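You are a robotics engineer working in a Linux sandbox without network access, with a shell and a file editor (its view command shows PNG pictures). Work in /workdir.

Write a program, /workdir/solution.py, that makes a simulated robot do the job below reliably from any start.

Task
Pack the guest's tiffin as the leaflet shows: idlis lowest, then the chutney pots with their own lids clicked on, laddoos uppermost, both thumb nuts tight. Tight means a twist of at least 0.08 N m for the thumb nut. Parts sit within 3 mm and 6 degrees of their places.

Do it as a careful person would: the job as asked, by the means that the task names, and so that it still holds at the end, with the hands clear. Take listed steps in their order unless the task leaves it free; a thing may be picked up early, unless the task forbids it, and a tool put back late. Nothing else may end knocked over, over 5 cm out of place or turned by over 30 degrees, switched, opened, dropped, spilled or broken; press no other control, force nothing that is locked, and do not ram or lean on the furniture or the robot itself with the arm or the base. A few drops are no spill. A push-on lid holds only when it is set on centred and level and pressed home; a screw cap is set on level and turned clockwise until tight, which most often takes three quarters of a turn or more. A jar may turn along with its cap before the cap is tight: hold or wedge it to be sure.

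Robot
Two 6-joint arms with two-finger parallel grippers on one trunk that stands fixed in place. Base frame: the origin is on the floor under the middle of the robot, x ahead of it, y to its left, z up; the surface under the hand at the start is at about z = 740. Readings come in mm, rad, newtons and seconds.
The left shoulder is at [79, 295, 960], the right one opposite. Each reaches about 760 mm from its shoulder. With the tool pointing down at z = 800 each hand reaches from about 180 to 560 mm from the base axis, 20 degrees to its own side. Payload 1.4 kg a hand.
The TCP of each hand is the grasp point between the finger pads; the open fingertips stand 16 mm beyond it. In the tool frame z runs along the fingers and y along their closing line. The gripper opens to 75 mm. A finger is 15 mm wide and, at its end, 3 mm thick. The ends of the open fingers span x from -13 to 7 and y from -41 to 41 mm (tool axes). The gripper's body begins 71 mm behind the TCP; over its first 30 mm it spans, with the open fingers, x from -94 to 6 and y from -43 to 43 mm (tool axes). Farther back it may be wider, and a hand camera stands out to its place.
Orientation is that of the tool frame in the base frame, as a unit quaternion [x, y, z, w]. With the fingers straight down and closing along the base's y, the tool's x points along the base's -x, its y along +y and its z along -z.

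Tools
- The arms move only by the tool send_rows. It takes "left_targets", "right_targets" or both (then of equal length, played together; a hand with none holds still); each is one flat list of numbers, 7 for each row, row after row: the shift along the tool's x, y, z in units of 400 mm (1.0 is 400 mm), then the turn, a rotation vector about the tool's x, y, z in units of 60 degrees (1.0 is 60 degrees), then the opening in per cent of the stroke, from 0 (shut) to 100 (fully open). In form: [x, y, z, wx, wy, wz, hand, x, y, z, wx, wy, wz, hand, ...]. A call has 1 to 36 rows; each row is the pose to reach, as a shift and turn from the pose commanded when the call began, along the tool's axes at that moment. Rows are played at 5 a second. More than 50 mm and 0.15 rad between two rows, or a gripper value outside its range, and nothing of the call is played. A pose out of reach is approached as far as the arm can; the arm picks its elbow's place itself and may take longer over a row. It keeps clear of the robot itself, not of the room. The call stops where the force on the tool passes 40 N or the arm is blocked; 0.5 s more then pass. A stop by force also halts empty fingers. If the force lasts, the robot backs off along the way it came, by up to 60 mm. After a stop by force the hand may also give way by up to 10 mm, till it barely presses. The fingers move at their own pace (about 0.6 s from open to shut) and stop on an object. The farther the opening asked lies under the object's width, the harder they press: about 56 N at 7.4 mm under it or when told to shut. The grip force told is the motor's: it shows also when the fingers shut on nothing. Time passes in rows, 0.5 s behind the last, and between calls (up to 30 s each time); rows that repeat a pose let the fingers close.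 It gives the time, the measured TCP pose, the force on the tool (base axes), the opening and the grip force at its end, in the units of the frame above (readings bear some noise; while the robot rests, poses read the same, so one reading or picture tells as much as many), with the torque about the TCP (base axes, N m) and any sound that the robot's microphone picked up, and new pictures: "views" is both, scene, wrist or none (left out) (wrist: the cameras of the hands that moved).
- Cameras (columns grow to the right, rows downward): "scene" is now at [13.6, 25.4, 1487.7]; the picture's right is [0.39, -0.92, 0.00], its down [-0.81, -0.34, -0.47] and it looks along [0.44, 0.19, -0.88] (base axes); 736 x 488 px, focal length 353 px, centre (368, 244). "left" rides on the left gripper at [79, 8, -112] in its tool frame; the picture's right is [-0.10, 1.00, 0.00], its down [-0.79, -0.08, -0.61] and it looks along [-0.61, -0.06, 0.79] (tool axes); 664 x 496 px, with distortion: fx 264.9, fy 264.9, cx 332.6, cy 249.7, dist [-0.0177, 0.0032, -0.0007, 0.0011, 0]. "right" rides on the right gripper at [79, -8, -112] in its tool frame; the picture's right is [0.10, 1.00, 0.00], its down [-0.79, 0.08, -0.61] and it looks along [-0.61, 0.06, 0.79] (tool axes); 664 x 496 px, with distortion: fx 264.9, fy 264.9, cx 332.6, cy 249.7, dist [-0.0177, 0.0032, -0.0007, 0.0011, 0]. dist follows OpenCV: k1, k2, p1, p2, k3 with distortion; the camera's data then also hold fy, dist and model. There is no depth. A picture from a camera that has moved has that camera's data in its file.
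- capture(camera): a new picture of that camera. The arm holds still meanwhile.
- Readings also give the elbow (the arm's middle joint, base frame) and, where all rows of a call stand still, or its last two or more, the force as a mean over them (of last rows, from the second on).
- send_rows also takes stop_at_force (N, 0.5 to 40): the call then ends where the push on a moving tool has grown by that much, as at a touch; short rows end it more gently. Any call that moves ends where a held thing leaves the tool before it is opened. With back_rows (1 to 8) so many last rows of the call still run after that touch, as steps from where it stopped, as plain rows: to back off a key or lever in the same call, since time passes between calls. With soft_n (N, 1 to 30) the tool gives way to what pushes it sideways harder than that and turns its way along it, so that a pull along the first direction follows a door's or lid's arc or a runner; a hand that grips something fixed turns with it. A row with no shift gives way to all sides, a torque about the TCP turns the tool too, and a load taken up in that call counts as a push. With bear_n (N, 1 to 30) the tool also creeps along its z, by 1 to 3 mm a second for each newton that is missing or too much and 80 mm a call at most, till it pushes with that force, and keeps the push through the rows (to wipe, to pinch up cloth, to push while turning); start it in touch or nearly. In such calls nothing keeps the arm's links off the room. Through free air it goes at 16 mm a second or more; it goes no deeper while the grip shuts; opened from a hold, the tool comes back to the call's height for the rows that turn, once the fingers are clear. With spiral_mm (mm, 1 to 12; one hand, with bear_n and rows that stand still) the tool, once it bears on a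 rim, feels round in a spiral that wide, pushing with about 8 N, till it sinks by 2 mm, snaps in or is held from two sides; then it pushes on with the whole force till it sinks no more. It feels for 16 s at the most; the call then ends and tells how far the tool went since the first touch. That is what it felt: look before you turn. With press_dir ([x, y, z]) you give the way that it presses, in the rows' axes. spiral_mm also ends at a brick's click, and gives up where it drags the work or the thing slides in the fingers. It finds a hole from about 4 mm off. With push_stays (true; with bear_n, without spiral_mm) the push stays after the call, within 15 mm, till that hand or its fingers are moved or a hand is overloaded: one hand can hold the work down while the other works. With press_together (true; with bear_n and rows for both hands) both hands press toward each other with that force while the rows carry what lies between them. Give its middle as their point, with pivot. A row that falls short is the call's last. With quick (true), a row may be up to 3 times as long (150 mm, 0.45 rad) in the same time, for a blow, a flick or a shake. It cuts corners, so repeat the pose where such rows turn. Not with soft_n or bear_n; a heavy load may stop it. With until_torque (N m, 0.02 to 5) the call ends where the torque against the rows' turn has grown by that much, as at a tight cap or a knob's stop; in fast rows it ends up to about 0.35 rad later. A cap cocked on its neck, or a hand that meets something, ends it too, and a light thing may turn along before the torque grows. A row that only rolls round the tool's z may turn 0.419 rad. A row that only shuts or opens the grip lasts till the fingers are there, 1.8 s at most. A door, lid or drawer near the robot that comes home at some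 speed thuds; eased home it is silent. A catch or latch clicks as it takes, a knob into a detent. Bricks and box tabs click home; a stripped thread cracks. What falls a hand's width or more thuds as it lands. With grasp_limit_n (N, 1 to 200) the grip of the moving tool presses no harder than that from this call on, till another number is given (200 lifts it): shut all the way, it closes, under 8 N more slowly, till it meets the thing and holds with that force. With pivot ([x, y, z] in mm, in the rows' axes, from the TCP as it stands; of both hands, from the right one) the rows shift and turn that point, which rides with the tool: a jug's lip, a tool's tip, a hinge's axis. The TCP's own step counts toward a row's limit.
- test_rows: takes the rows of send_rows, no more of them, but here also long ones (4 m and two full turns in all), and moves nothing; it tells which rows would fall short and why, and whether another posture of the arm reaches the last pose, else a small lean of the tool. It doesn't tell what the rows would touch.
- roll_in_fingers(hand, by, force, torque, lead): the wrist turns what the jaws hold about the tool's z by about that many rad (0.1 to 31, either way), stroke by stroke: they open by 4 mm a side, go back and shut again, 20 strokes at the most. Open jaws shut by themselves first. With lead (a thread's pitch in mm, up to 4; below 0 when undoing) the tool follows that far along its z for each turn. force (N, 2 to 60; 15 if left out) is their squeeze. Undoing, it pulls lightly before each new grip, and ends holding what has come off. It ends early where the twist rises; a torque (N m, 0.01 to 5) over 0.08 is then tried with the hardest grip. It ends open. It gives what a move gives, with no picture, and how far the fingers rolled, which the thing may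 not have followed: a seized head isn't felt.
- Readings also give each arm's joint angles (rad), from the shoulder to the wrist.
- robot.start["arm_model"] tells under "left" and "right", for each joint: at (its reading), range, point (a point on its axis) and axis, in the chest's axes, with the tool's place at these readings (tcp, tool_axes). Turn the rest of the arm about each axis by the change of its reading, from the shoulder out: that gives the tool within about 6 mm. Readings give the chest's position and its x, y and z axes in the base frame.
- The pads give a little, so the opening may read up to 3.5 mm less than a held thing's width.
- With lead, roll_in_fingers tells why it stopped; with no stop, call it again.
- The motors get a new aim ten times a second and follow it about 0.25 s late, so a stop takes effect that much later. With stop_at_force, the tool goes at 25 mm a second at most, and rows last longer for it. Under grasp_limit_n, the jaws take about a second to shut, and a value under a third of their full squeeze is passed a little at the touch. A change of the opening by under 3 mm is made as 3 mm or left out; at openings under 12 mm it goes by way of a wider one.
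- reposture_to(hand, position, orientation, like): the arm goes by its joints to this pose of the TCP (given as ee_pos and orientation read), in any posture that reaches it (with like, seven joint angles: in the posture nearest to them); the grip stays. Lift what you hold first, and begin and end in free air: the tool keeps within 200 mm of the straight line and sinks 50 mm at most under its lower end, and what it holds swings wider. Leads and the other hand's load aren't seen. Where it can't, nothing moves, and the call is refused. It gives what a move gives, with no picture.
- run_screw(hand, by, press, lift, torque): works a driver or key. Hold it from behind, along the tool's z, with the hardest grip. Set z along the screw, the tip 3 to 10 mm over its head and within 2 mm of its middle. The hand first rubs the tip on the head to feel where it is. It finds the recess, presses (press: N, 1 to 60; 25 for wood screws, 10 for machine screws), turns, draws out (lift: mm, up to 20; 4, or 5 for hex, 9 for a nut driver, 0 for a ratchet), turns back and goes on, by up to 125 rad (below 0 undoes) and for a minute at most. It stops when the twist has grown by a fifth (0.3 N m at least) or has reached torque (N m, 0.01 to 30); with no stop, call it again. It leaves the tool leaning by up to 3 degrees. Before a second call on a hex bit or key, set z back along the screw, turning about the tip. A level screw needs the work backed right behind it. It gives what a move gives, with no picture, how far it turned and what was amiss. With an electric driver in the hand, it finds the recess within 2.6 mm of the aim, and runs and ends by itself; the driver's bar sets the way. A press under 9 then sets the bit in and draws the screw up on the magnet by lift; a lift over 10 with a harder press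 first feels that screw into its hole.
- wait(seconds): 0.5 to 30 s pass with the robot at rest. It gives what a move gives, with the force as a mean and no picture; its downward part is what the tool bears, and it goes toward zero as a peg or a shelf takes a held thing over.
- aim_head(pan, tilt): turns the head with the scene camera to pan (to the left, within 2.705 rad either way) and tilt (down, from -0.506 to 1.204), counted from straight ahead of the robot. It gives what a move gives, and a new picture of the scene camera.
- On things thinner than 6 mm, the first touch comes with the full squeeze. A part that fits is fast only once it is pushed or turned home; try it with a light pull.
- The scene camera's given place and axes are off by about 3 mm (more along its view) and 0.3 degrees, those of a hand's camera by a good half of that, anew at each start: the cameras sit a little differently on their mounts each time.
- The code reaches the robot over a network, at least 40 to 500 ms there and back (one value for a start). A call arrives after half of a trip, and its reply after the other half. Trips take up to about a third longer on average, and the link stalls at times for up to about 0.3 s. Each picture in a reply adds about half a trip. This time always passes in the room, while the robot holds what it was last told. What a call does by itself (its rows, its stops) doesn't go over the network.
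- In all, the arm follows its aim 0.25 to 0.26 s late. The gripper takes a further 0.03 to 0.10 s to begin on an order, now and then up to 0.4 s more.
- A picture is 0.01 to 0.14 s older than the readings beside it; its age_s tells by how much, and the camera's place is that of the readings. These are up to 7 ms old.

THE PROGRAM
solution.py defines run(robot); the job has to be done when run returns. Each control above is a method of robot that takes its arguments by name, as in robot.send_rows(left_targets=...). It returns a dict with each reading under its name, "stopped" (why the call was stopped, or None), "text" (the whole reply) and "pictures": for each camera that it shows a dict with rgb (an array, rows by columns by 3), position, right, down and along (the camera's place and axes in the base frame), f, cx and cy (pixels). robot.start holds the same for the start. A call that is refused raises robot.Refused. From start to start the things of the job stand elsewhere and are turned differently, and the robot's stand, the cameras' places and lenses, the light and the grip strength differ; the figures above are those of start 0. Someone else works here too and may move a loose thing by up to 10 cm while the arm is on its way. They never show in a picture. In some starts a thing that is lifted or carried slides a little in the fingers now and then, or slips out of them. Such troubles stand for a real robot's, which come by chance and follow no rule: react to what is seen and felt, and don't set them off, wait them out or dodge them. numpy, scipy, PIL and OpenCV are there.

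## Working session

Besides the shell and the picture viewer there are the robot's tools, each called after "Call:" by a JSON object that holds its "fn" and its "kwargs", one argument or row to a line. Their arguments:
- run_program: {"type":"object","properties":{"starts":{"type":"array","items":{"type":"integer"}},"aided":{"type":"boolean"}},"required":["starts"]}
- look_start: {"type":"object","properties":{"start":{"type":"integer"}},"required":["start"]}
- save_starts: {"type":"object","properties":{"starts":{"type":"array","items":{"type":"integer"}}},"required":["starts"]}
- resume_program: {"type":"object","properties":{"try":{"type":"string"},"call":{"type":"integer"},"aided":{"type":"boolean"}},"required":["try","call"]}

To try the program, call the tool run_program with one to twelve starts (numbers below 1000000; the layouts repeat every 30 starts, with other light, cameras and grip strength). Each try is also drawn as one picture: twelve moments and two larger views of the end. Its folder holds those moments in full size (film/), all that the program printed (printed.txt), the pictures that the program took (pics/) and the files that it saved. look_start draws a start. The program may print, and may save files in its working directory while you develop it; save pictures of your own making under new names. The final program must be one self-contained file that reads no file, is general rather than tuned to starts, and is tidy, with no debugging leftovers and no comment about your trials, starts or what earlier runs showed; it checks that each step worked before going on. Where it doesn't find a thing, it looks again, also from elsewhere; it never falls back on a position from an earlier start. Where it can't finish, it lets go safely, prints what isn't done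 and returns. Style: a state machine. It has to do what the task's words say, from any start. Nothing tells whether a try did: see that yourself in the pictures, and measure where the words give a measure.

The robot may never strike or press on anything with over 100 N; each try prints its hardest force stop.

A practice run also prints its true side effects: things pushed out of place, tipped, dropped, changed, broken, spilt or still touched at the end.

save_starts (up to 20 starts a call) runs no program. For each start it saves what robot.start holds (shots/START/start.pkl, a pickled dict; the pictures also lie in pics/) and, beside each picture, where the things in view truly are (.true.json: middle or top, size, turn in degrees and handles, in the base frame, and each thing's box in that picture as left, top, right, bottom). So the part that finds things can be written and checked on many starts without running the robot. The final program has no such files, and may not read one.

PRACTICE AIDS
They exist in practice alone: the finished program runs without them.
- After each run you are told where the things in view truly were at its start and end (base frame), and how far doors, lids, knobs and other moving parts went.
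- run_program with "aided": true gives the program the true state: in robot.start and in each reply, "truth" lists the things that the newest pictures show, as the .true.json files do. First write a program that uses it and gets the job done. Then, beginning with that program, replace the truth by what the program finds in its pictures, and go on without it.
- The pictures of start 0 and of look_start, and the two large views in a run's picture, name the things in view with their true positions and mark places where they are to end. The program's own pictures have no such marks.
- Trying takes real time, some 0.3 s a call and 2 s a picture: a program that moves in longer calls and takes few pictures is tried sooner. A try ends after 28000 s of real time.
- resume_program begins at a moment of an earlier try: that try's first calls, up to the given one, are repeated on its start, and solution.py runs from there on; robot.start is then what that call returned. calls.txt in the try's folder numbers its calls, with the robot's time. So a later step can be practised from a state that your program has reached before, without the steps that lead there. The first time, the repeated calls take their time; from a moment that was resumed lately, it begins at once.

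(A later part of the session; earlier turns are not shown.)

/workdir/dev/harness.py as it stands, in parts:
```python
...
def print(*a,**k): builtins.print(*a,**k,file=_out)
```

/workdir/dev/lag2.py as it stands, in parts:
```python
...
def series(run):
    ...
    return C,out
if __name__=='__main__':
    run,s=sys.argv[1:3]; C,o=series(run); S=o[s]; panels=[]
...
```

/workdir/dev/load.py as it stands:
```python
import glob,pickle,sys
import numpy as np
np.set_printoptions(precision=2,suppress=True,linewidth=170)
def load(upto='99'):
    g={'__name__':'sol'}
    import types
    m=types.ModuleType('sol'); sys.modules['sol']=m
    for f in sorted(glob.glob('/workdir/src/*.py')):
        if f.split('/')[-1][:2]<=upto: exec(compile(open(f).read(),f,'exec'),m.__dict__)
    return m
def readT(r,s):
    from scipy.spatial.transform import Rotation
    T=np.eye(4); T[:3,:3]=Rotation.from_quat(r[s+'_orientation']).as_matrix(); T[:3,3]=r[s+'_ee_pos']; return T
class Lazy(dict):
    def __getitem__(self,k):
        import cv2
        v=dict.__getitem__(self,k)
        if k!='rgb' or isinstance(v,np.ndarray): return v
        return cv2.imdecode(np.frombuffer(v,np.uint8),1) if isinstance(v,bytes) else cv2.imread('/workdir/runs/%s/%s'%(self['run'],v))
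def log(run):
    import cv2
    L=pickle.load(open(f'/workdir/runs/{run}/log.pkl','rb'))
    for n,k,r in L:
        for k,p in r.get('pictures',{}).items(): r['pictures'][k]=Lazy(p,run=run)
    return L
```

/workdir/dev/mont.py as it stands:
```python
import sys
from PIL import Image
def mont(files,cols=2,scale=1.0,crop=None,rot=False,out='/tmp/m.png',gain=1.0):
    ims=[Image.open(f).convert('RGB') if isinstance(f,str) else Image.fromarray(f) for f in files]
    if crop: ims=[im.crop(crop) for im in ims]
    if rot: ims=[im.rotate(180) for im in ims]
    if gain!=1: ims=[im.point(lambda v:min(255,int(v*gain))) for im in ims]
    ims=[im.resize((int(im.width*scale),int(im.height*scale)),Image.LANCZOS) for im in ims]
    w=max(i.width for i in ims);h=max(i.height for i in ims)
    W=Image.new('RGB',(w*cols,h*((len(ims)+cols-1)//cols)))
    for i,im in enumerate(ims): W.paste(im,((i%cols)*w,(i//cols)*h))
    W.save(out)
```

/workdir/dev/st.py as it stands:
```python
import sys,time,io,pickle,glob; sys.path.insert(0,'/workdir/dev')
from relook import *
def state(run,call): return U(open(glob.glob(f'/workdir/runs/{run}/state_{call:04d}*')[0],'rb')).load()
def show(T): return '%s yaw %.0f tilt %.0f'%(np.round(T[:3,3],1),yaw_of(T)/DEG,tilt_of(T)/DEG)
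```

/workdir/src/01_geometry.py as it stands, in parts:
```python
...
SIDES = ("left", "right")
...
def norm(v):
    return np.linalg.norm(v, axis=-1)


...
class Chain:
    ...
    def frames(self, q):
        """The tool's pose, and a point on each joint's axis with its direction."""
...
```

View /tmp/p.png

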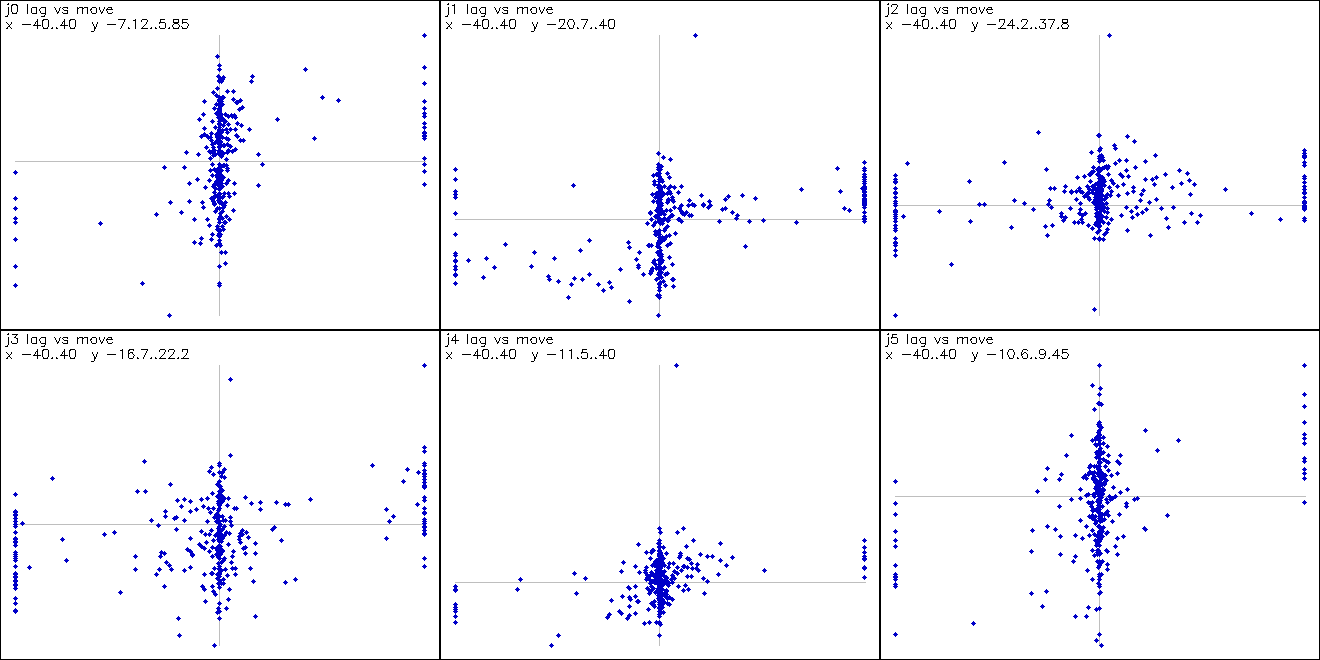

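```bash
cd /workdir; cat > /tmp/a.py <<'E'
import sys; sys.path.insert(0,'/workdir/dev')
from lag2 import *
run,s,a,b=sys.argv[1],sys.argv[2],int(sys.argv[3]),int(sys.argv[4]); C,o=series(run); S=o[s]
np.set_printoptions(precision=1,formatter={'float':lambda v:'%6.1f'%v})
for p,c in zip(S,S[1:]):
    if a<=c['n']<=b: print(c['n'],'%2d'%len(c['rows']),'dcmd',1e3*(c['rows'][-1]-p['rows'][-1]),'dq',1e3*(c['q']-p['q']),'lag',1e3*(c['rows'][-1]-c['q']),c['P'][-1][:3,3]-c['T'][:3,3])
E
python3 /tmp/a.py 025_start0 right 108 200
```

```text
108 23 dcmd [ 282.5 1410.4 -480.6  466.3   -1.3 -1017.3] dq [ 288.0 1401.7 -474.1  458.6    9.8 -1010.6] lag [   1.7    8.5   -6.1    3.0    0.6   -5.7] [   0.0    0.6   -2.3]
109  1 dcmd [   0.0   -0.0    0.0   -0.0    0.0    0.0] dq [  -0.5    0.3   -2.6    1.1   -2.6   -0.4] lag [   2.3    8.2   -3.5    1.9    3.2   -5.2] [  -0.4    0.3   -2.7]
110  7 dcmd [   6.7   58.5   50.9 -102.7    3.2   -5.9] dq [   6.5   58.0   46.6  -99.0    2.0   -7.9] lag [   2.4    8.7    0.9   -1.8    4.5   -3.2] [  -1.2   -0.0   -3.9]
111  1 dcmd [   0.0    0.0   -0.0    0.0    0.0    0.0] dq [   0.0    0.0    0.0    0.0    0.0    0.0] lag [   2.4    8.7    0.9   -1.8    4.5   -3.2] [  -1.2   -0.0   -3.9]
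112  6 dcmd [   1.2   30.0   22.8  -53.4    1.9   -3.4] dq [   2.0   28.2   29.4  -58.9    3.8   -1.0] lag [   1.6   10.5   -5.7    3.7    2.6   -5.6] [  -0.8   -0.0   -3.3]
113  3 dcmd [   0.0    0.0    0.0    0.0   -0.0   -0.0] dq [   1.1    5.7   -2.1    0.1    1.2   -8.9] lag [   0.5    4.8   -3.6    3.6    1.4    3.3] [  -0.7   -0.1   -1.3]
114  2 dcmd [   0.0   -1.1   -0.6    0.2    0.8   -0.0] dq [  -1.8    3.5   -5.9    6.8   -0.5    2.7] lag [   2.3    0.2    1.7   -3.0    2.7    0.5] [  -0.0    0.7   -0.4]
115  5 dcmd [  -0.9  -24.4  -13.4   37.7   -0.5   -0.4] dq [   0.0   -7.4  -13.3   33.4    0.4   -1.5] lag [   1.4  -16.8    1.6    1.3    1.8    1.7] [   2.1    1.0    7.2]
116  1 dcmd [  -0.0   -0.0    0.0   -0.0   -0.0   -0.0] dq [   0.0   -0.2   -0.1    0.3    0.0    0.0] lag [   1.4  -16.6    1.7    1.1    1.8    1.7] [   2.1    1.0    7.1]
117 32 dcmd [ 524.3 -367.5   17.0  296.6 -169.4 2894.1] dq [ 523.7 -382.8   25.7  293.3 -161.1 2894.4] lag [   2.0   -1.3   -7.0    4.3   -6.5    1.4] [  -1.0    1.7    2.9]
118  1 dcmd [   0.0    0.0   -0.0    0.0    0.0    0.0] dq [  -0.4    2.3   -2.9    3.1   -1.6   -0.5] lag [   2.4   -3.7   -4.1    1.3   -4.9    1.9] [  -0.9    1.7    3.1]
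119 10 dcmd [   0.4   36.2  244.1 -287.5  -20.9   -0.3] dq [   5.6   25.1  237.5 -282.3  -18.0    5.7] lag [  -2.8    7.4    2.5   -4.0   -7.8   -4.1] [  -0.3   -0.4   -3.3]
120  1 dcmd [   0.0    0.0    0.0    0.0    0.0   -0.0] dq [   0.0    0.1    0.2   -0.3    0.0    0.0] lag [  -2.8    7.3    2.3   -3.6   -7.8   -4.1] [  -0.3   -0.4   -3.2]
121  3 dcmd [  -7.2    7.6    7.6   -9.0  -11.4   -7.2] dq [  -2.7    5.3   12.8  -10.4   -6.6    1.5] lag [  -7.3    9.6   -3.0   -2.2  -12.6  -12.8] [   1.2   -0.6   -2.5]
122  3 dcmd [  -6.7    4.4   -2.2   -0.9   -6.7   -8.7] dq [ -10.4    3.2    6.2  -10.9  -12.6  -15.8] lag [  -3.6   10.7  -11.4    7.8   -6.6   -5.7] [   0.9    0.0   -1.4]
123  3 dcmd [  -0.2    2.5   -7.2    7.2    2.9    1.9] dq [  -1.3    1.6   -3.0    1.7   -0.2   -1.3] lag [  -2.5   11.7  -15.5   13.2   -3.5   -2.5] [   0.9    0.0   -1.1]
124  1 dcmd [   0.0    0.0    0.0    0.0   -0.0   -0.0] dq [   0.0    0.0    0.0    0.0    0.0    0.0] lag [  -2.5   11.7  -15.5   13.2   -3.5   -2.5] [   0.9    0.0   -1.1]
125  7 dcmd [   0.9   57.8   79.7 -141.2   -1.1    3.7] dq [   2.0   65.1   55.0 -118.3    0.8    0.8] lag [  -3.6    4.4    9.2   -9.7   -5.4    0.5] [  -0.2   -1.4   -3.7]
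126  1 dcmd [  -0.0    0.0   -0.0    0.0   -0.0   -0.0] dq [  -0.3   -0.2   -0.2    0.4   -0.0   -0.3] lag [  -3.3    4.5    9.4  -10.1   -5.4    0.8] [  -0.3   -1.3   -3.8]
127  3 dcmd [  -1.6   -2.8   19.0  -20.6   -4.8   -0.6] dq [  -1.3    1.0   25.7  -29.3   -6.9    0.3] lag [  -3.6    0.7    2.6   -1.4   -3.2   -0.1] [   0.5   -1.1   -0.7]
128  3 dcmd [  -1.3   -3.2    0.5    0.2    0.1   -0.8] dq [  -3.0   -0.3    0.6   -0.0   -0.3   -0.2] lag [  -1.9   -2.1    2.6   -1.2   -2.9   -0.7] [   0.2   -0.4    0.5]
129  3 dcmd [   0.6   -2.8   -0.2    0.4    0.3   -0.7] dq [   0.0   -0.2   -0.1    0.3    0.0    0.0] lag [  -1.3   -4.7    2.5   -1.1   -2.6   -1.4] [   0.2   -0.1    1.6]
130  1 dcmd [  -0.0    0.0   -0.0    0.0   -0.0   -0.0] dq [   0.0    0.0    0.0    0.0    0.0    0.0] lag [  -1.3   -4.7    2.5   -1.1   -2.6   -1.4] [   0.2   -0.1    1.6]
131  3 dcmd [  -0.3   -4.1    2.8   -3.0   -2.5   -1.7] dq [   0.4    0.6   -1.2   -1.6    1.5   -2.2] lag [  -2.0   -9.4    6.5   -2.5   -6.5   -0.9] [  -0.2   -0.1    3.0]
132  3 dcmd [  -0.3   -4.4    3.4   -1.8   -3.4   -0.1] dq [   1.1    0.9   -1.9    3.2   -1.4    1.0] lag [  -3.5  -14.6   11.8   -7.5   -8.5   -2.0] [   0.1   -0.3    4.2]
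133  3 dcmd [  -0.4   -4.9    4.6   -3.9   -2.5   -0.9] dq [  -1.3  -10.8   16.5  -13.0   -4.0    0.7] lag [  -2.6   -8.7   -0.1    1.6   -7.1   -3.7] [   0.6    0.5    4.3]
134  1 dcmd [   0.0   -0.0    0.0   -0.0    0.0   -0.0] dq [   0.0    0.0    0.0    0.0    0.0    0.0] lag [  -2.6   -8.7   -0.1    1.6   -7.1   -3.7] [   0.6    0.5    4.3]
135  3 dcmd [  -0.7    1.4   -4.6    2.3   -1.7   -2.3] dq [  -0.2   -0.8   -2.6    3.4   -0.0   -0.2] lag [  -3.2   -6.5   -2.1    0.5   -8.8   -5.8] [   1.0    1.0    4.1]
136  3 dcmd [  -0.7    1.9   -2.8    0.0   -1.7   -2.2] dq [  -0.2    0.3   -0.5    0.2   -0.0   -0.2] lag [  -3.7   -4.9   -4.5    0.3  -10.5   -7.8] [   1.3    1.4    4.1]
137  3 dcmd [  -0.7    1.9   -2.8    0.0   -1.7   -2.2] dq [  -2.2   -0.4    0.5   -1.9   -5.4   -9.0] lag [  -2.2   -2.5   -7.7    2.2   -6.8   -1.1] [   1.7    1.8    3.6]
138  7 dcmd [   3.6   85.4   43.4 -126.9    4.9    7.7] dq [   0.8   74.8   37.5 -125.0   -0.8    3.1] lag [   0.6    8.0   -1.8    0.3   -1.1    3.5] [  -0.8   -0.2   -3.0]
139  1 dcmd [  -0.0    0.0   -0.0    0.0    0.0   -0.0] dq [  -0.2   -0.2    0.4   -0.2   -0.0   -0.2] lag [   0.8    8.2   -2.2    0.5   -1.1    3.6] [  -0.8   -0.1   -3.0]
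140  3 dcmd [  27.8  -16.8   21.0  -15.5   63.4   26.8] dq [  26.9    0.0   22.1  -16.3   59.6   28.4] lag [   1.6   -8.6   -3.3    1.4    2.7    2.1] [   1.4    2.0    4.5]
141  3 dcmd [  28.0  -23.2   13.4   -9.8   57.7   24.1] dq [  28.6  -25.0   10.3   -8.7   57.0   24.9] lag [   0.9   -6.8   -0.2    0.3    3.4    1.3] [   0.9    0.8    2.9]
142  3 dcmd [   8.4   -6.9    6.7   -3.7   16.5   10.1] dq [   5.2   -3.5    5.2   -6.5   14.2    4.3] lag [   4.1  -10.2    1.2    3.1    5.7    7.1] [  -0.2    1.1    3.8]
143  1 dcmd [  -0.0    0.0   -0.0    0.0   -0.0   -0.0] dq [   0.0    0.0    0.0    0.0    0.0    0.0] lag [   4.1  -10.2    1.2    3.1    5.7    7.1] [  -0.2    1.1    3.8]
144  3 dcmd [  10.8   -4.2   -5.7   12.0   15.5   12.0] dq [   9.5   -3.0   -1.7    4.7   22.2   12.2] lag [   5.5  -11.5   -2.7   10.4   -1.0    7.0] [  -1.7    2.1    5.4]
145  3 dcmd [   4.3   -2.4   -4.1    8.3   -0.7    4.7] dq [   4.6   -5.3   -1.7    4.9    0.6    6.3] lag [   5.2   -8.6   -5.1   13.8   -2.3    5.3] [  -2.1    1.8    4.6]
146  3 dcmd [   1.0    1.1   -2.8    4.9   -1.5    0.2] dq [   0.3    0.3   -6.0    9.9   -1.3    0.3] lag [   5.9   -7.8   -1.8    8.8   -2.5    5.2] [  -2.5    1.8    3.7]
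147  1 dcmd [   0.0   -0.0    0.0   -0.0    0.0    0.0] dq [   0.0    0.0    0.0    0.0    0.0    0.0] lag [   5.9   -7.8   -1.8    8.8   -2.5    5.2] [  -2.5    1.8    3.7]
148  3 dcmd [   2.3    0.6    0.7    1.1    1.5    3.0] dq [   0.1    0.1   -0.6    0.5    0.0    0.1] lag [   8.0   -7.3   -0.5    9.4   -1.0    8.1] [  -3.4    1.8    3.0]
149  3 dcmd [   2.3    0.6    0.7    1.1    1.5    3.0] dq [   0.3   -0.2   -0.2    0.3    0.1    0.3] lag [   9.9   -6.5    0.4   10.2    0.4   10.7] [  -4.3    1.7    2.3]
150  3 dcmd [   2.3    0.6    0.7    1.1    1.4    3.0] dq [   3.7   -1.2   -2.3    6.3    7.1    3.1] lag [   8.4   -4.7    3.3    4.9   -5.3   10.6] [  -4.6    1.7    1.3]
151  4 dcmd [  -3.3   15.9    7.8  -25.0   -4.0   -2.3] dq [  -0.5    6.6   -1.7   -2.6   -1.7   -0.4] lag [   5.6    4.6   12.8  -17.5   -7.6    8.7] [  -3.8    1.3   -4.2]
152  3 dcmd [  -0.6    6.4    7.3  -14.8   -2.5    0.9] dq [  -0.5    1.3   15.7  -25.2    0.7   -0.4] lag [   5.5    9.7    4.3   -7.0  -10.8   10.0] [  -4.3    1.4   -4.5]
153  3 dcmd [  -0.5    5.3   -3.6    3.0   -3.1    1.2] dq [   1.4    2.4    2.7   -5.1    0.2    1.4] lag [   3.6   12.6   -2.0    1.0  -14.1    9.9] [  -4.0    1.1   -4.4]
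154  2 dcmd [   0.0    1.1    0.7    1.1    0.9   -0.1] dq [  -0.3   -0.2    2.8   -4.6   -0.3   -0.2] lag [   3.9   13.9   -4.1    6.7  -12.9   10.0] [  -4.4    0.5   -4.8]
155  3 dcmd [  -0.0   -0.0    0.0   -0.0   -0.0   -0.0] dq [   0.8    3.2   -6.5   10.6    5.3    0.2] lag [   3.1   10.7    2.4   -4.0  -18.1    9.8] [  -4.4    1.3   -4.3]
156  7 dcmd [  -1.9  -56.0  -24.9   78.2    5.3   -3.9] dq [  -1.2  -35.7  -15.3   61.4   -2.3    3.2] lag [   2.4   -9.6   -7.2   12.8  -10.6    2.7] [  -1.5    2.6    6.1]
157  1 dcmd [   0.0    0.0    0.0   -0.0    0.0   -0.0] dq [   0.0   -0.2   -0.1    0.3    0.0    0.0] lag [   2.4   -9.4   -7.1   12.5  -10.6    2.7] [  -1.5    2.6    6.0]
158 15 dcmd [  -5.4 -146.8 -251.5  399.8    2.8   -5.5] dq [  -5.9 -150.8 -248.8  399.9   -0.8   -5.9] lag [   3.0   -5.4   -9.8   12.5   -6.9    3.1] [  -2.0    1.4    5.1]
159 15 dcmd [ -75.5  239.8 -191.4   34.0   52.0 -439.7] dq [ -73.7  220.1 -193.3   44.4   37.8 -435.4] lag [   1.1   14.3   -7.9    2.0    7.3   -1.1] [   0.7   -0.3   -4.7]
160  1 dcmd [  -0.0    0.0   -0.0    0.0    0.0   -0.0] dq [   0.0    0.0    0.0    0.0    0.0    0.0] lag [   1.1   14.3   -7.9    2.0    7.3   -1.1] [   0.7   -0.3   -4.7]
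161  1 dcmd [   0.0   -0.0    0.0   -0.0    0.0   -0.0] dq [  -0.1    4.7   -2.8    2.6   -0.2   -0.1] lag [   1.2    9.6   -5.1   -0.6    7.6   -1.0] [   0.9   -0.1   -3.3]
162 17 dcmd [-441.1  -58.1  263.9 -475.1  -59.0 -1719.2] dq [-436.5  -40.8  258.8 -475.4  -48.9 -1716.4] lag [  -3.4   -7.7    0.0   -0.2   -2.5   -3.8] [   1.6   -0.9    3.5]
163  1 dcmd [   0.0    0.0   -0.0    0.0    0.0   -0.0] dq [   0.0    0.1    0.2   -0.3    0.0    0.0] lag [  -3.4   -7.8   -0.1    0.1   -2.5   -3.8] [   1.6   -0.9    3.6]
164  6 dcmd [   2.9   77.0    3.1  -88.6   -2.0    1.4] dq [   1.6   63.7    6.8  -80.8   -0.7    1.5] lag [  -2.1    5.5   -3.8   -7.7   -3.8   -3.9] [   2.3    0.3   -1.2]
165  1 dcmd [   0.0    0.0   -0.0    0.0    0.0   -0.0] dq [   0.2   -0.0   -0.4    0.4    0.1    0.2] lag [  -2.3    5.6   -3.5   -8.1   -3.8   -4.1] [   2.3    0.2   -1.3]
166  3 dcmd [   0.7    9.1   -4.1   -4.4   -1.0   -1.5] dq [   0.2    7.3   -2.7   -8.9   -2.0   -1.8] lag [  -1.9    7.4   -4.9   -3.6   -2.9   -3.8] [   1.5   -0.1   -2.0]
167  6 dcmd [   4.6   53.0  -18.4  -29.4    2.3    3.5] dq [   4.1   51.7  -16.6  -33.2    3.1    3.5] lag [  -1.3    8.6   -6.7    0.2   -3.8   -3.8] [   0.8    0.1   -2.3]
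168  3 dcmd [   1.2    2.2   -1.9    1.8   -1.3   -0.8] dq [  -1.0    6.8   -7.9    2.9   -4.7   -2.2] lag [   0.8    4.1   -0.8   -0.9   -0.3   -2.4] [  -0.4    0.2   -1.7]
169  3 dcmd [   1.4   -2.6    3.8   -0.4    2.1    0.5] dq [   0.2    0.1   -0.2    0.1    0.1    0.2] lag [   2.0    1.3    3.2   -1.4    1.7   -2.1] [  -1.2    0.2   -1.4]
170  3 dcmd [   1.4   -2.6    3.8   -0.4    2.1    0.5] dq [   0.8    0.2    1.9   -0.0    2.0    0.4] lag [   2.6   -1.5    5.1   -1.7    1.8   -1.9] [  -1.3    0.4   -0.6]
171  3 dcmd [   1.3   -2.8    2.5   -0.4    0.6    0.2] dq [   0.9   -0.0    6.1    0.2    1.1   -3.4] lag [   3.0   -4.3    1.5   -2.3    1.3    1.6] [   0.3    1.5    1.7]
172  3 dcmd [   0.7   -2.5   -1.9   -0.5    0.1    2.5] dq [   0.6   -1.6   -2.9    2.5    0.4    0.6] lag [   3.2   -5.3    2.5   -5.3    1.1    3.5] [   0.7    1.9    2.0]
173  3 dcmd [   0.0   -0.0    0.0   -0.0   -0.0   -0.0] dq [   2.7   -1.0    2.2   -3.2    0.8    0.7] lag [   0.5   -4.3    0.3   -2.1    0.3    2.8] [   1.0    0.7    2.0]
174  2 dcmd [   0.0   -1.2   -0.7   -0.9   -0.0    0.0] dq [   0.5   -0.5   -0.0    0.4    0.2    0.4] lag [   0.0   -5.0   -0.4   -3.5    0.1    2.4] [   1.7    0.8    2.6]
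175  5 dcmd [  -0.4  -24.6  -13.0   39.5   -0.2   -1.1] dq [   0.5  -15.7  -14.4   38.1    1.4    0.1] lag [  -0.9  -13.9    1.0   -2.1   -1.5    1.2] [   2.5    0.8    6.3]
176  1 dcmd [  -0.0    0.0   -0.0    0.0    0.0   -0.0] dq [   0.1   -0.1   -0.2    0.2    0.3    2.0] lag [  -1.1  -13.8    1.3   -2.3   -1.8   -0.8] [   2.5    0.7    6.2]
177 17 dcmd [ 568.6 -345.7  -90.2  509.1   71.5  290.5] dq [ 563.4 -343.7  -98.0  504.7   68.0  284.9] lag [   4.1  -15.9    9.0    2.1    1.7    4.8] [  -2.8   -1.0    3.9]
178  1 dcmd [   0.0   -0.0    0.0   -0.0   -0.0   -0.0] dq [   0.0    0.0    0.0    0.0    0.0    0.0] lag [   4.1  -15.9    9.0    2.1    1.7    4.8] [  -2.8   -1.0    3.9]
179 10 dcmd [   2.2   18.5  266.5 -302.2   -5.4    4.3] dq [   7.0   -0.7  266.1 -292.6   -1.4    5.3] lag [  -0.8    3.2    9.5   -7.6   -2.4    3.7] [  -1.0   -1.0   -3.6]
180  1 dcmd [  -0.0   -0.0    0.0   -0.0   -0.0   -0.0] dq [   0.0    0.0    0.0    0.0    0.0    0.0] lag [  -0.8    3.2    9.5   -7.6   -2.4    3.7] [  -1.0   -1.0   -3.6]
181  3 dcmd [  -2.5   13.1    1.3   -5.9   -1.3    1.2] dq [  -0.9   10.7    8.2   -8.1   -1.6    0.2] lag [  -2.3    5.7    2.5   -5.4   -2.1    4.7] [   0.4   -0.2   -2.8]
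182  3 dcmd [  -2.2    5.9   -4.4   -0.5   -0.2    1.0] dq [  -3.8    0.9    4.4   -4.8   -2.6    4.8] lag [  -0.7   10.7   -6.3   -1.2    0.4    0.9] [   1.0    0.9   -2.6]
183  3 dcmd [  -1.4    5.3   -7.5    2.7    1.3   -2.5] dq [  -0.3    8.6   -7.4   -0.1    1.4   -2.3] lag [  -1.8    7.4   -6.4    1.7    0.3    0.7] [   1.2    0.3   -1.3]
184  1 dcmd [  -0.0   -0.0    0.0   -0.0   -0.0   -0.0] dq [   0.0    0.0    0.0    0.0    0.0    0.0] lag [  -1.8    7.4   -6.4    1.7    0.3    0.7] [   1.2    0.3   -1.3]
185  3 dcmd [  -1.0   -0.3   -2.8    4.3    1.5    0.0] dq [  -0.1    0.5   -0.8    0.3   -0.0   -0.0] lag [  -2.8    6.6   -8.4    5.7    1.8    0.8] [   1.6   -0.3   -0.6]
186  3 dcmd [  -1.0   -0.3   -2.8    4.3    1.5    0.0] dq [  -2.0    3.6   -8.9    9.0    1.9   -2.2] lag [  -1.8    2.7   -2.3    1.0    1.4    3.0] [   0.9   -0.3   -0.5]
187  1 dcmd [   0.0    0.0    0.0    0.0    0.0   -0.0] dq [  -0.9    0.1   -2.2    1.1   -2.0   -0.6] lag [  -1.0    2.5   -0.1   -0.0    3.3    3.6] [   0.6   -0.6   -1.0]
188  7 dcmd [   4.9   53.4   96.0 -156.6    2.7    3.7] dq [   4.5   50.4   88.9 -147.2    3.7    5.7] lag [  -0.5    5.5    7.0   -9.4    2.3    1.6] [  -0.1   -1.0   -3.8]
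189  1 dcmd [   0.0   -0.0    0.0   -0.0    0.0   -0.0] dq [  -0.9    0.0   -0.1    0.0   -0.2   -0.8] lag [   0.3    5.4    7.1   -9.5    2.6    2.4] [  -0.4   -0.8   -3.8]
190  3 dcmd [   1.6    3.5    6.9   -9.2    1.2    0.6] dq [   0.5    4.4    6.9   -9.6   -0.8    0.7] lag [   1.4    4.5    7.1   -9.1    4.6    2.3] [  -0.4   -0.8   -3.4]
191  3 dcmd [   1.8    0.5    2.0   -2.5    2.0    0.6] dq [   0.8    1.7    0.6   -2.3    0.2    0.8] lag [   2.3    3.3    8.5   -9.3    6.4    2.2] [  -0.7   -0.9   -3.2]
192  1 dcmd [   0.0    0.0   -0.0    0.0   -0.0   -0.0] dq [   0.0    0.2    0.2   -0.3    0.0    0.0] lag [   2.3    3.1    8.4   -9.0    6.4    2.2] [  -0.7   -0.9   -3.1]
193  7 dcmd [   3.7   80.9   51.9 -134.6    0.9    2.5] dq [  -0.1   83.5   45.5 -131.9   -0.5    1.8] lag [   6.1    0.5   14.7  -11.6    7.8    2.9] [  -2.8   -1.5   -3.4]
194  1 dcmd [  -0.0   -0.0    0.0   -0.0   -0.0   -0.0] dq [   3.1    0.5   -0.5    0.1    0.6    1.2] lag [   3.0   -0.0   15.2  -11.7    7.2    1.7] [  -1.8   -2.3   -3.3]
195  3 dcmd [   1.6   -1.6   10.2   -7.9    1.8    0.3] dq [   2.4    1.5   10.0  -15.5    9.4   -1.6] lag [   2.2   -3.1   15.4   -4.1   -0.5    3.6] [  -3.5   -2.8   -2.3]
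196  3 dcmd [  -0.0   -2.6    3.0    3.1   -4.8    1.9] dq [   0.1   -0.0    2.0   -1.9    0.0    0.1] lag [   2.0   -5.6   16.4    1.0   -5.3    5.4] [  -4.8   -3.3   -1.6]
197  3 dcmd [  -0.0   -2.6    3.0    3.1   -4.8    1.8] dq [  -1.6   -2.2    4.0   -2.0   -4.2    3.5] lag [   3.6   -6.1   15.4    6.1   -5.8    3.7] [  -5.8   -3.6   -1.3]
198  1 dcmd [   0.0   -0.0    0.0   -0.0   -0.0   -0.0] dq [   1.1    0.7    0.6   -1.2    0.1   -0.7] lag [   2.5   -6.8   14.8    7.3   -5.9    4.4] [  -5.4   -3.8   -0.9]
199  3 dcmd [   0.9   -1.3   -1.5    6.7   -2.6   -1.6] dq [   0.4   -2.2    3.8   -4.6   -0.7   -0.3] lag [   3.0   -6.0    9.5   18.6   -7.8    3.2] [  -6.3   -4.2   -0.2]
200  3 dcmd [   0.8    0.2   -4.4   10.2   -2.2   -1.4] dq [  -0.2   -1.2    1.8   -1.5   -2.1   -1.8] lag [   4.0   -4.6    3.3   30.3   -7.9    3.5] [  -7.1   -4.5    0.4]
```

```bash
cd /workdir; export OMP_NUM_THREADS=1; cat > dev/lag3.py <<'E'
import sys; sys.path.insert(0,'/workdir/dev')
from lag2 import *
def data():
    D=[]
    for run in ['025_start%d'%i for i in (0,7,19,20,22)]:
        C,o=series(run)
        for s in SIDES:
            S=o[s]; ch=C[s]
            for i in range(2,len(S)-1):
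                p,c=S[i-1],S[i]
                if any(np.isnan(x['rows']).any() or np.isnan(x['q']).any() for x in (p,c)) or c['T'][2,3]>1100 or c['grip']>30: continue
                _,pts,ax=ch.frames(c['q']); J=np.cross(ax,c['T'][:3,3]-pts).T
                rows=np.vstack([p['rows'][-1],c['rows']])
                D.append(dict(run=run,s=s,n=c['n'],J=J,rows=rows,q0=p['q'],q=c['q'],lag0=p['rows'][-1]-p['q'],lag=c['rows'][-1]-c['q'],move=c['P'][-1][:3,3]-p['P'][-1][:3,3],T=c['T'],nr=len(c['rows']),grip=c['grip']))
    return D
def l1(X,y):
    w=np.ones(len(y))
    for _ in range(30):
        b=np.linalg.lstsq(X*w[:,None],y*w,rcond=None)[0]; r=y-X@b; w=1/np.sqrt(np.maximum(abs(r),0.3*np.median(abs(r))+1e-9))
    return b,r
if __name__=='__main__':
    D=data(); pickle.dump(D,open('/tmp/lagD.pkl','wb'))
    V=[d for d in D if d['move'][2]<-10 and norm(d['move'][:2])<0.6*-d['move'][2] and d['nr']<14]
    print(len(D),len(V))
    def rep(name,pred):
        e=np.array([d['J']@(d['lag']-pred(d)) for d in V]); xy=norm(e[:,:2]); print('%-20s xy p50 %.2f p90 %.2f p97 %.2f  z mean %.1f sd %.1f'%(name,*np.percentile(xy,[50,90,97]),e[:,2].mean(),e[:,2].std()))
    for k in (0,0.3,0.5,0.7,1): rep('lead %.1f'%k,lambda d:k*d['lag0'])
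    B=[]
    def feats(d,j): 
        dq=d['rows'][-1,j]-d['q0'][j]; f=np.tanh(dq/0.012)
        return [1,f,d['lag0'][j]*(1-abs(f)),d['lag0'][j]*abs(f)]
    for j in range(6):
        X=np.array([feats(d,j) for d in V]); b,r=l1(X,np.array([d['lag'][j] for d in V])); B.append(b); print(j,b*[1e3,1e3,1,1],'res %.1f'%(1e3*r.std()))
    rep('joint model',lambda d:np.array([np.dot(feats(d,j),B[j]) for j in range(6)]))
E
python3 dev/lag3.py
```

```text
1953 231
lead 0.0             xy p50 1.38 p90 2.52 p97 3.36  z mean -2.7 sd 2.2
lead 0.3             xy p50 1.14 p90 2.04 p97 2.92  z mean -2.4 sd 2.2
lead 0.5             xy p50 1.02 p90 1.89 p97 2.65  z mean -2.1 sd 2.3
lead 0.7             xy p50 0.95 p90 1.99 p97 2.60  z mean -1.9 sd 2.6
lead 1.0             xy p50 1.02 p90 2.22 p97 2.77  z mean -1.5 sd 3.0
0 [-0.26  2.89  0.58  0.23] res 2.0
1 [ 0.96  4.38 -0.17  0.24] res 5.0
2 [-1.21  3.45  0.17  0.29] res 5.4
3 [-5.49 -1.01  2.42  0.4 ] res 6.6
4 [-0.36  6.31  0.18  0.26] res 3.5
5 [-0.41  5.48  0.35 -0.11] res 2.6
joint model          xy p50 0.84 p90 1.75 p97 2.54  z mean -0.2 sd 2.1
```

```bash
cd /workdir; sed -n '/^#6[34][0-9] == choose step 11/,$p' runs/025_start7/out.txt | cut -c1-190; RODS=1 python3 dev/tr.py 025_start7 700 725 | cut -c1-200
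```

```text
#643 == choose step 11 laddoo
   plan right laddoo [ 550.3 -169.4  743.8] yaw 0.1 tilt 0.4 pitch 32 to [346.1  15.4 828.6] yaw 73.7 tilt 0.1 4.5s
#643 == fetch step 11 laddoo
    #645 fingers 44.0 -> 42.8  F 0.1
  #647 look 3 laddoo 0.90/1.00 [ 550.3 -169.5  743.8] yaw 0.2 tilt 0.4 | truth [ 550. -170.  759.] yaw -91 tilt 0 z [744.0, 775.0]
  #649 look 3 laddoo 0.94/1.00 [ 550.2 -169.4  743.8] yaw 0.1 tilt 0.5 | truth [ 550. -170.  759.] yaw -91 tilt 0 z [744.0, 775.0]
    settle 3.3 -> 0.9 (1)
    settle 1.5 -> 0.3 (1)
    #653 fingers 0.0 -> 31.7  F 5.6
  #656 look 3 laddoo 0.93/0.31 [ 547.8 -170.4  749.7] yaw 0.2 tilt 0.7 | truth [ 548. -171.  766.] yaw -91 tilt 0 z [750.0, 781.0] inhand [-0.  -0.4  0.  -0.1 -0.3  0.3]
#656 == put_in step 11 laddoo
  #659 look 3 laddoo 0.97/0.60 [349.7  12.7 917.6] yaw 152.6 tilt 0.8 | truth [349.  12. 932.] yaw 62 tilt 1 z [916.0, 948.0] inhand [ 0.5 -1.1 -0.  -0.1 -0.1 -1. ]
  #661 look 3 laddoo 0.97/0.60 [345.5  17.2 885.7] yaw 154.0 tilt 1.2 | truth [345.  16. 901.] yaw 63 tilt 1 z [885.0, 917.0] inhand [ 0.1 -0.7  0.  -0.3 -0.   0.1]
    settle 3.9 -> 2.1 (3)
  #665 look 3 laddoo 1.00/0.60 [345.4  14.5 875.1] yaw 154.4 tilt 0.5 | truth [345.  14. 890.] yaw 64 tilt 3 z [873.0, 906.0] inhand [-0.1 -0.3  0.  -0.1  0.1 -0.1]
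    settle 2.1 -> 0.6 (2)
  #668 look 3 laddoo 1.00/0.60 [345.7  14.5 878.3] yaw 154.8 tilt 0.3 | truth [345.  14. 893.] yaw 64 tilt 3 z [876.0, 910.0] inhand [-0.1 -0.1  0.   0.   0.  -0.1]
  #670 look 4 laddoo 0.69/0.60 [347.8  16.  842.4] yaw 154.7 tilt 0.6 | truth [347.  16. 857.] yaw 64 tilt 3 z [840.0, 874.0] inhand [-0.  -0.2  0.   0.   0.  -0.2]
    settle 4.2 -> 0.2 (2)
  #673 look 3 laddoo UNSEEN [346.1  14.6 834.8] yaw 154.8 tilt 0.2 | truth [346.  15. 849.] yaw 64 tilt 3 z [833.0, 866.0] inhand [-0. -0.  0.  0.  0. -0.]
    settle 0.9 -> 1.2 (3)
    #679 fingers 36.0 -> 35.6  F 0.0
#680 == check step 11 laddoo
  #681 look 4 laddoo 0.69/1.00 [344.   15.6 828.1] yaw 75.0 tilt 0.4 | truth [344.  15. 844.] yaw 64 tilt 0 z [829.0, 860.0]
  #684 look 5 laddoo 0.88/1.00 [343.8  15.8 827.7] yaw 75.0 tilt 0.5 | truth [344.  15. 844.] yaw 64 tilt 0 z [829.0, 860.0]
   RESULT laddoo [18.8 20.9  2.5] yaw 0.2 tilt 0.5 off [ 0.1  2.2 -1.5]
#684 == choose step 12 laddoo
   plan right laddoo [ 551.3 -104.5  743.7] yaw -0.6 tilt 0.5 pitch 16 to [336.1 -21.1 829.2] yaw 74.8 tilt 0.1 4.4s
#684 == fetch step 12 laddoo
    #685 fingers 44.0 -> 44.6  F 0.1
  #687 look 3 laddoo 1.00/1.00 [ 551.3 -104.5  743.7] yaw -0.2 tilt 0.5 | truth [ 551. -105.  759.] yaw -91 tilt 0 z [744.0, 775.0]
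  #689 look 3 laddoo 0.98/1.00 [ 551.3 -104.5  743.7] yaw 0.4 tilt 0.5 | truth [ 551. -105.  759.] yaw -91 tilt 0 z [744.0, 775.0]
    settle 1.6 -> 1.6 (0)
    settle 1.4 -> 1.2 (5)
    #696 fingers 0.0 -> 31.0  F 5.5
  #699 look 3 laddoo 0.96/0.58 [ 551.7 -105.5  755.6] yaw 0.3 tilt 1.4 | truth [ 552. -107.  771.] yaw -92 tilt 0 z [755.0, 787.0] inhand [-0.2 -1.1  0.  -0.3 -0.  -0.6]
#699 == put_in step 12 laddoo
  #701 look 11 laddoo 0.93/0.56 [336.3 -22.8 916.4] yaw 29.3 tilt 7.5 | truth [339. -22. 931.] yaw -63 tilt 10 z [912.0, 949.0] inhand [-0.3 -0.8  0.  -0.1  0.1 -0.3]
  #703 look 11 laddoo 0.96/0.56 [333.8 -22.8 884.1] yaw 29.8 tilt 7.4 | truth [336. -22. 899.] yaw -62 tilt 10 z [880.0, 918.0] inhand [-0.4 -0.3 -0.  -0.1  0.2  0.2]
    settle 2.3 -> 0.5 (2)
  #706 look 11 laddoo 0.96/0.56 [333.6 -22.5 880. ] yaw 29.9 tilt 7.6 | truth [336. -22. 895.] yaw -62 tilt 11 z [876.0, 914.0] inhand [-0.2 -0.3 -0.  -0.3  0.1  0.3]
  #708 look 9 laddoo 0.70/0.56 [334.5 -21.9 836.9] yaw 29.4 tilt 8.3 | truth [336. -22. 853.] yaw -63 tilt 11 z [833.0, 872.0] inhand [ 0.1  0.1  0.  -0.7 -0.1  0.8]
    settle 1.1 -> 1.6 (3)
  #712 look 9 laddoo 1.00/0.27 [333.5 -22.1 832.3] yaw 29.5 tilt 8.2 | truth [335. -22. 848.] yaw -62 tilt 11 z [829.0, 867.0] inhand [ 0.  -0.1 -0.  -0.  -0.1  0.3]
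    settle 1.9 -> 0.7 (2)
  #715 look 9 laddoo 0.79/0.40 [333.7 -22.  834.6] yaw 29.5 tilt 8.2 | truth [335. -22. 851.] yaw -63 tilt 11 z [832.0, 870.0] inhand [ 0.2  0.  -0.  -0.6 -0.1  0.6]
    settle 1.5 -> 0.6 (2)
    #720 fingers 36.0 -> 36.0  F 0.0
#721 == check step 12 laddoo
  #722 look 10 laddoo 0.74/0.65 [332.4 -22.8 829.3] yaw 74.4 tilt 0.2 | truth [332. -23. 844.] yaw -63 tilt 0 z [829.0, 860.0]
  #725 look 9 laddoo 0.77/1.00 [331.8 -23.1 830. ] yaw 74.4 tilt 0.5 | truth [332. -23. 844.] yaw -63 tilt 0 z [829.0, 860.0]
   RESULT laddoo [-21.8  20.7   4. ] yaw 0.1 tilt 0.4 off [-3.1  1.9  0. ]
Setback: the laddoo does not sit right
END clock 1334.3 cpu 160 real 2952
700 r 17 t1300 [-20.   17.7 203.2] dir 325 p 6.7 s -0.5 F [2. 2. 1.] M [ 0. -0. -0.] roll 3 w 31.0 rod 36.2 rest 25.0  rodtops [ 30. -40.  35. -74.  34.  46.]
701 r 1 t1301 [-20.1  17.8 203. ] dir 325 p 6.7 s -0.5 F [2. 2. 1.] M [-0.  0. -0.] roll 3 w 31.0 rod 36.0 rest 25.0 pic rodtops [ 30. -39.  35. -74.  34.  46.]
702 r 7 t1304 [-20.8  20.  170.9] dir 325 p 6.5 s -0.6 F [-1. -2. -0.] M [-0.  0.  0.] roll 3 w 31.0 rod 25.2 rest 24.4  rodtops [ 25. -41.   3. -80.  32.  14.]
703 r 1 t1304 [-21.1  19.5 170.8] dir 326 p 6.5 s -0.6 F [-2. -1. -0.] M [ 0. -0.  0.] roll 3 w 31.0 rod 24.9 rest 24.1 pic rodtops [ 25. -40.   3. -80.  32.  14.]
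704 r 3 t1306 [-20.9  19.7 168. ] dir 326 p 6.0 s -0.5 F [-2. -2. -0.] M [-0.  0. -0.] roll 3 w 31.0 rod 24.5 rest 22.4  rodtops [ 25. -41.   0. -81.  32.  11.]
705 r 3 t1307 [-20.7  19.6 167. ] dir 326 p 6.0 s -0.9 F [-2. -2. -1.] M [-0.  0.  0.] roll 3 w 31.0 rod 24.5 rest 21.4  rodtops [ 25. -41.  -0. -81.  32.   9.]
706 r 1 t1308 [-20.6  19.6 167.1] dir 326 p 6.0 s -0.9 F [-1. -1. -1.] M [0.  0.1 0. ] roll 3 w 31.0 rod 24.7 rest 21.5 pic rodtops [ 25. -41.  -0. -80.  32.  10.]
707 r 7 t1311 [-20.2  19.4 124.9] dir 325 p 5.4 s -1.2 F [ 0. -1. -0.] M [0.  0.1 0. ] roll 3 w 31.0 rod 14.2 rest 5.4  rodtops [ 21. -42. -42. -84.  31. -34.]
708 r 1 t1312 [-20.2  19.5 124.8] dir 325 p 5.4 s -1.2 F [ 0. -0.  0.] M [-0.  0. -0.] roll 3 w 31.0 rod 14.1 rest 5.2 pic rodtops [ 21. -42. -42. -84.  31. -34.]
709 r 3 t1313 [-20.3  19.6 124.7] dir 325 p 5.4 s -1.2 F [ 0. -0.  1.] M [-0.1  0.   0. ] roll 3 w 31.0 rod 14.0 rest 5.1  rodtops [ 21. -42. -42. -84.  31. -34.]
710 r 3 t1314 [-21.   20.3 120.9] dir 325 p 5.4 s -1.0 F [4. 6. 0.] M [-0.1  0.  -0.1] roll 3 w 31.0 rod 11.7 rest 3.0  rodtops [ 19. -42. -46. -85.  31. -37.]
711 r 3 t1316 [-21.   20.4 120.6] dir 325 p 5.4 s -1.2 F [ 2.  2. -0.] M [-0.  0. -0.] roll 3 w 31.0 rod 11.3 rest 2.8  rodtops [ 19. -42. -46. -85.  31. -38.]
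712 r 1 t1316 [-21.   20.2 120.4] dir 325 p 5.3 s -1.2 F [ 2.  2. -1.] M [0. 0. 0.] roll 3 w 31.0 rod 11.0 rest 3.0 pic rodtops [ 20. -42. -46. -85.  31. -38.]
713 r 3 t1318 [-21.6  20.5 121.3] dir 325 p 5.3 s -1.2 F [ 1. -0. -1.] M [ 0. -0.  0.] roll 3 w 31.0 rod 11.8 rest 2.7  rodtops [ 19. -42. -45. -86.  31. -37.]
714 r 3 t1319 [-21.3  20.7 123.8] dir 325 p 5.4 s -1.2 F [ 6.  6. -2.] M [ 0.  -0.   0.1] roll 3 w 31.0 rod 12.7 rest 3.8  rodtops [ 19. -42. -43. -86.  31. -34.]
715 r 1 t1320 [-20.8  20.6 123.4] dir 326 p 5.4 s -1.1 F [ 0.  0. -2.] M [ 0. -0. -0.] roll 3 w 31.0 rod 13.1 rest 3.8 pic rodtops [ 20. -42. -43. -85.  30. -35.]
716 r 4 t1322 [-20.9  20.8 121.1] dir 325 p 5.5 s -1.2 F [ 1.  1. -0.] M [-0.  0.  0.] roll 3 w 31.0 rod 12.0 rest 2.6  rodtops [ 19. -43. -46. -85.  31. -37.]
717 r 3 t1323 [-21.1  20.9 119.5] dir 325 p 5.6 s -0.7 F [-0.  1. -0.] M [-0.  0.  0.] roll 3 w 31.0 rod 10.8 rest 2.4  rodtops [ 19. -42. -48. -86.  31. -38.]
718 r 3 t1324 [-21.3  20.9 119.2] dir 325 p 5.5 s -0.8 F [1. 2. 0.] M [-0. -0.  0.] roll 3 w 31.0 rod 10.3 rest 2.4  rodtops [ 19. -42. -48. -86.  31. -39.]
719 r 2 t1325 [-21.5  20.8 118.4] dir 325 p 5.5 s -0.8 F [0. 1. 1.] M [ 0.  -0.  -0.1] roll 3 w 31.0 rod 9.5 rest 2.5  rodtops [ 18. -42. -49. -86.  31. -39.]
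720 r 3 t1326 [-21.9  20.2 118.4] dir 325 p 5.5 s -1.0 F [ 0. -0. -1.] M [ 0.  0. -0.] roll 3 w 36.0 rod 9.4 rest 1.3  rodtops [ 18. -42. -48. -86.  32. -40.]
721 r 8 t1329 [-22.5  20.9 145.1] dir 325 p 5.0 s -1.1 F [ 1.  1. -1.] M [-0. -0. -0.] roll 3 w 36.0 rod 16.3 rest 5.4  rodtops [ 20. -41. -21. -84.  32. -14.]
722 r 1 t1330 [-22.6  20.7 145.2] dir 325 p 5.1 s -1.1 F [-0. -0. -2.] M [-0.  0. -0.] roll 3 w 36.0 rod 16.2 rest 5.7 pic rodtops [ 20. -41. -21. -84.  32. -14.]
723 r 7 t1332 [-22.9  20.7 183.6] dir 325 p 5.0 s -1.1 F [-6. -6. -3.] M [ 0.  -0.1  0. ] roll 3 w 36.0 rod 23.6 rest 23.2  rodtops [ 23. -40.  17. -81.  33.  25.]
724 r 4 t1334 [ 10.    5.6 179.4] dir 325 p 8.0 s -0.6 F [-4. -4. -1.] M [ 0. -0.  0.] roll 3 w 36.0 rod 38.0 rest 25.0  rodtops [ 59. -47.   6. -45.  26.  20.]
725 r 1 t1334 [  9.8   4.6 179.7] dir 325 p 8.0 s -0.5 F [-2. -3.  0.] M [-0. -0.  0.] roll 3 w 36.0 rod 37.8 rest 25.0 pic rodtops [ 60. -46.   6. -45.  27.  20.]
```

```bash
cd /workdir; grep -n -B6 "not to be seen" runs/025_start0/out.txt runs/025_start22/out.txt | cut -c1-220
```

```text
runs/025_start0/out.txt-295-#478 == choose step 8 green pot lid
runs/025_start0/out.txt-296-   plan left green pot lid [451.6  91.  739.7] yaw 0.2 tilt 0.1 pitch 16 to [353.7  39.7 811.7] yaw -109.8 tilt 0.0 1.3s
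runs/025_start0/out.txt-297-#478 == fetch step 8 green pot lid
runs/025_start0/out.txt-298-    #479 fingers 54.0 -> 54.0  F 0.1
runs/025_start0/out.txt-299-  #481 look 7 green pot lid 0.94/0.69 [451.6  91.  739.7] yaw 0.2 tilt 0.1
runs/025_start0/out.txt-300-  #483 look 2 green pot lid UNSEEN [451.6  91.  739.7] yaw 0.2 tilt 0.1
runs/025_start0/out.txt:301:Setback: the green pot lid is not to be seen
--
runs/025_start22/out.txt-226-#330 == search step 6 green pot
runs/025_start22/out.txt-227-#332 == choose step 6 green pot
runs/025_start22/out.txt-228-   plan right green pot [ 696.1 -198.2  739.5] yaw -0.7 tilt 0.2 pitch 45 to [ 370. -420.  740.] yaw 0.0 tilt 0.0 0.3s
runs/025_start22/out.txt-229-#332 == fetch step 6 green pot
runs/025_start22/out.txt-230-    #333 fingers 50.0 -> 50.0  F 0.1
runs/025_start22/out.txt-231-  #335 look 1 green pot UNSEEN [ 696.1 -198.2  739.5] yaw -0.6 tilt 0.2 | truth [ 696. -196.  754.] yaw -68 tilt 0 z [740.0, 768.0] doubted ['green pot']
runs/025_start22/out.txt:232:Setback: the green pot is not to be seen
--
runs/025_start22/out.txt-236-#338 == search step 6 green pot
runs/025_start22/out.txt-237-#340 == choose step 6 green pot
runs/025_start22/out.txt-238-   plan right green pot [ 696.1 -198.2  739.5] yaw -0.6 tilt 0.2 pitch 45 to [286.6 -44.5 789. ] yaw 91.1 tilt 0.1 0.2s
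runs/025_start22/out.txt-239-#340 == fetch step 6 green pot
runs/025_start22/out.txt-240-    #341 fingers 50.0 -> 50.0  F 0.0
runs/025_start22/out.txt-241-  #343 look 0 green pot UNSEEN [ 696.1 -198.2  739.5] yaw -0.6 tilt 0.2 | truth [ 696. -196.  754.] yaw -68 tilt 0 z [740.0, 768.0] doubted ['green pot']
runs/025_start22/out.txt:242:Setback: the green pot is not to be seen
```

```bash
cd /workdir; python3 - <<'E'
import sys,glob; sys.path.insert(0,'dev')
from mont import mont
fs=[glob.glob(f'runs/{r}/o_{n:04d}*.jpg')[0] for r,n in (('025_start0',481),('025_start0',483),('025_start22',335),('025_start22',343))]
mont(fs,cols=2,scale=0.55,crop=(0,0,1328,800))
E
```

```text
(no output)
```

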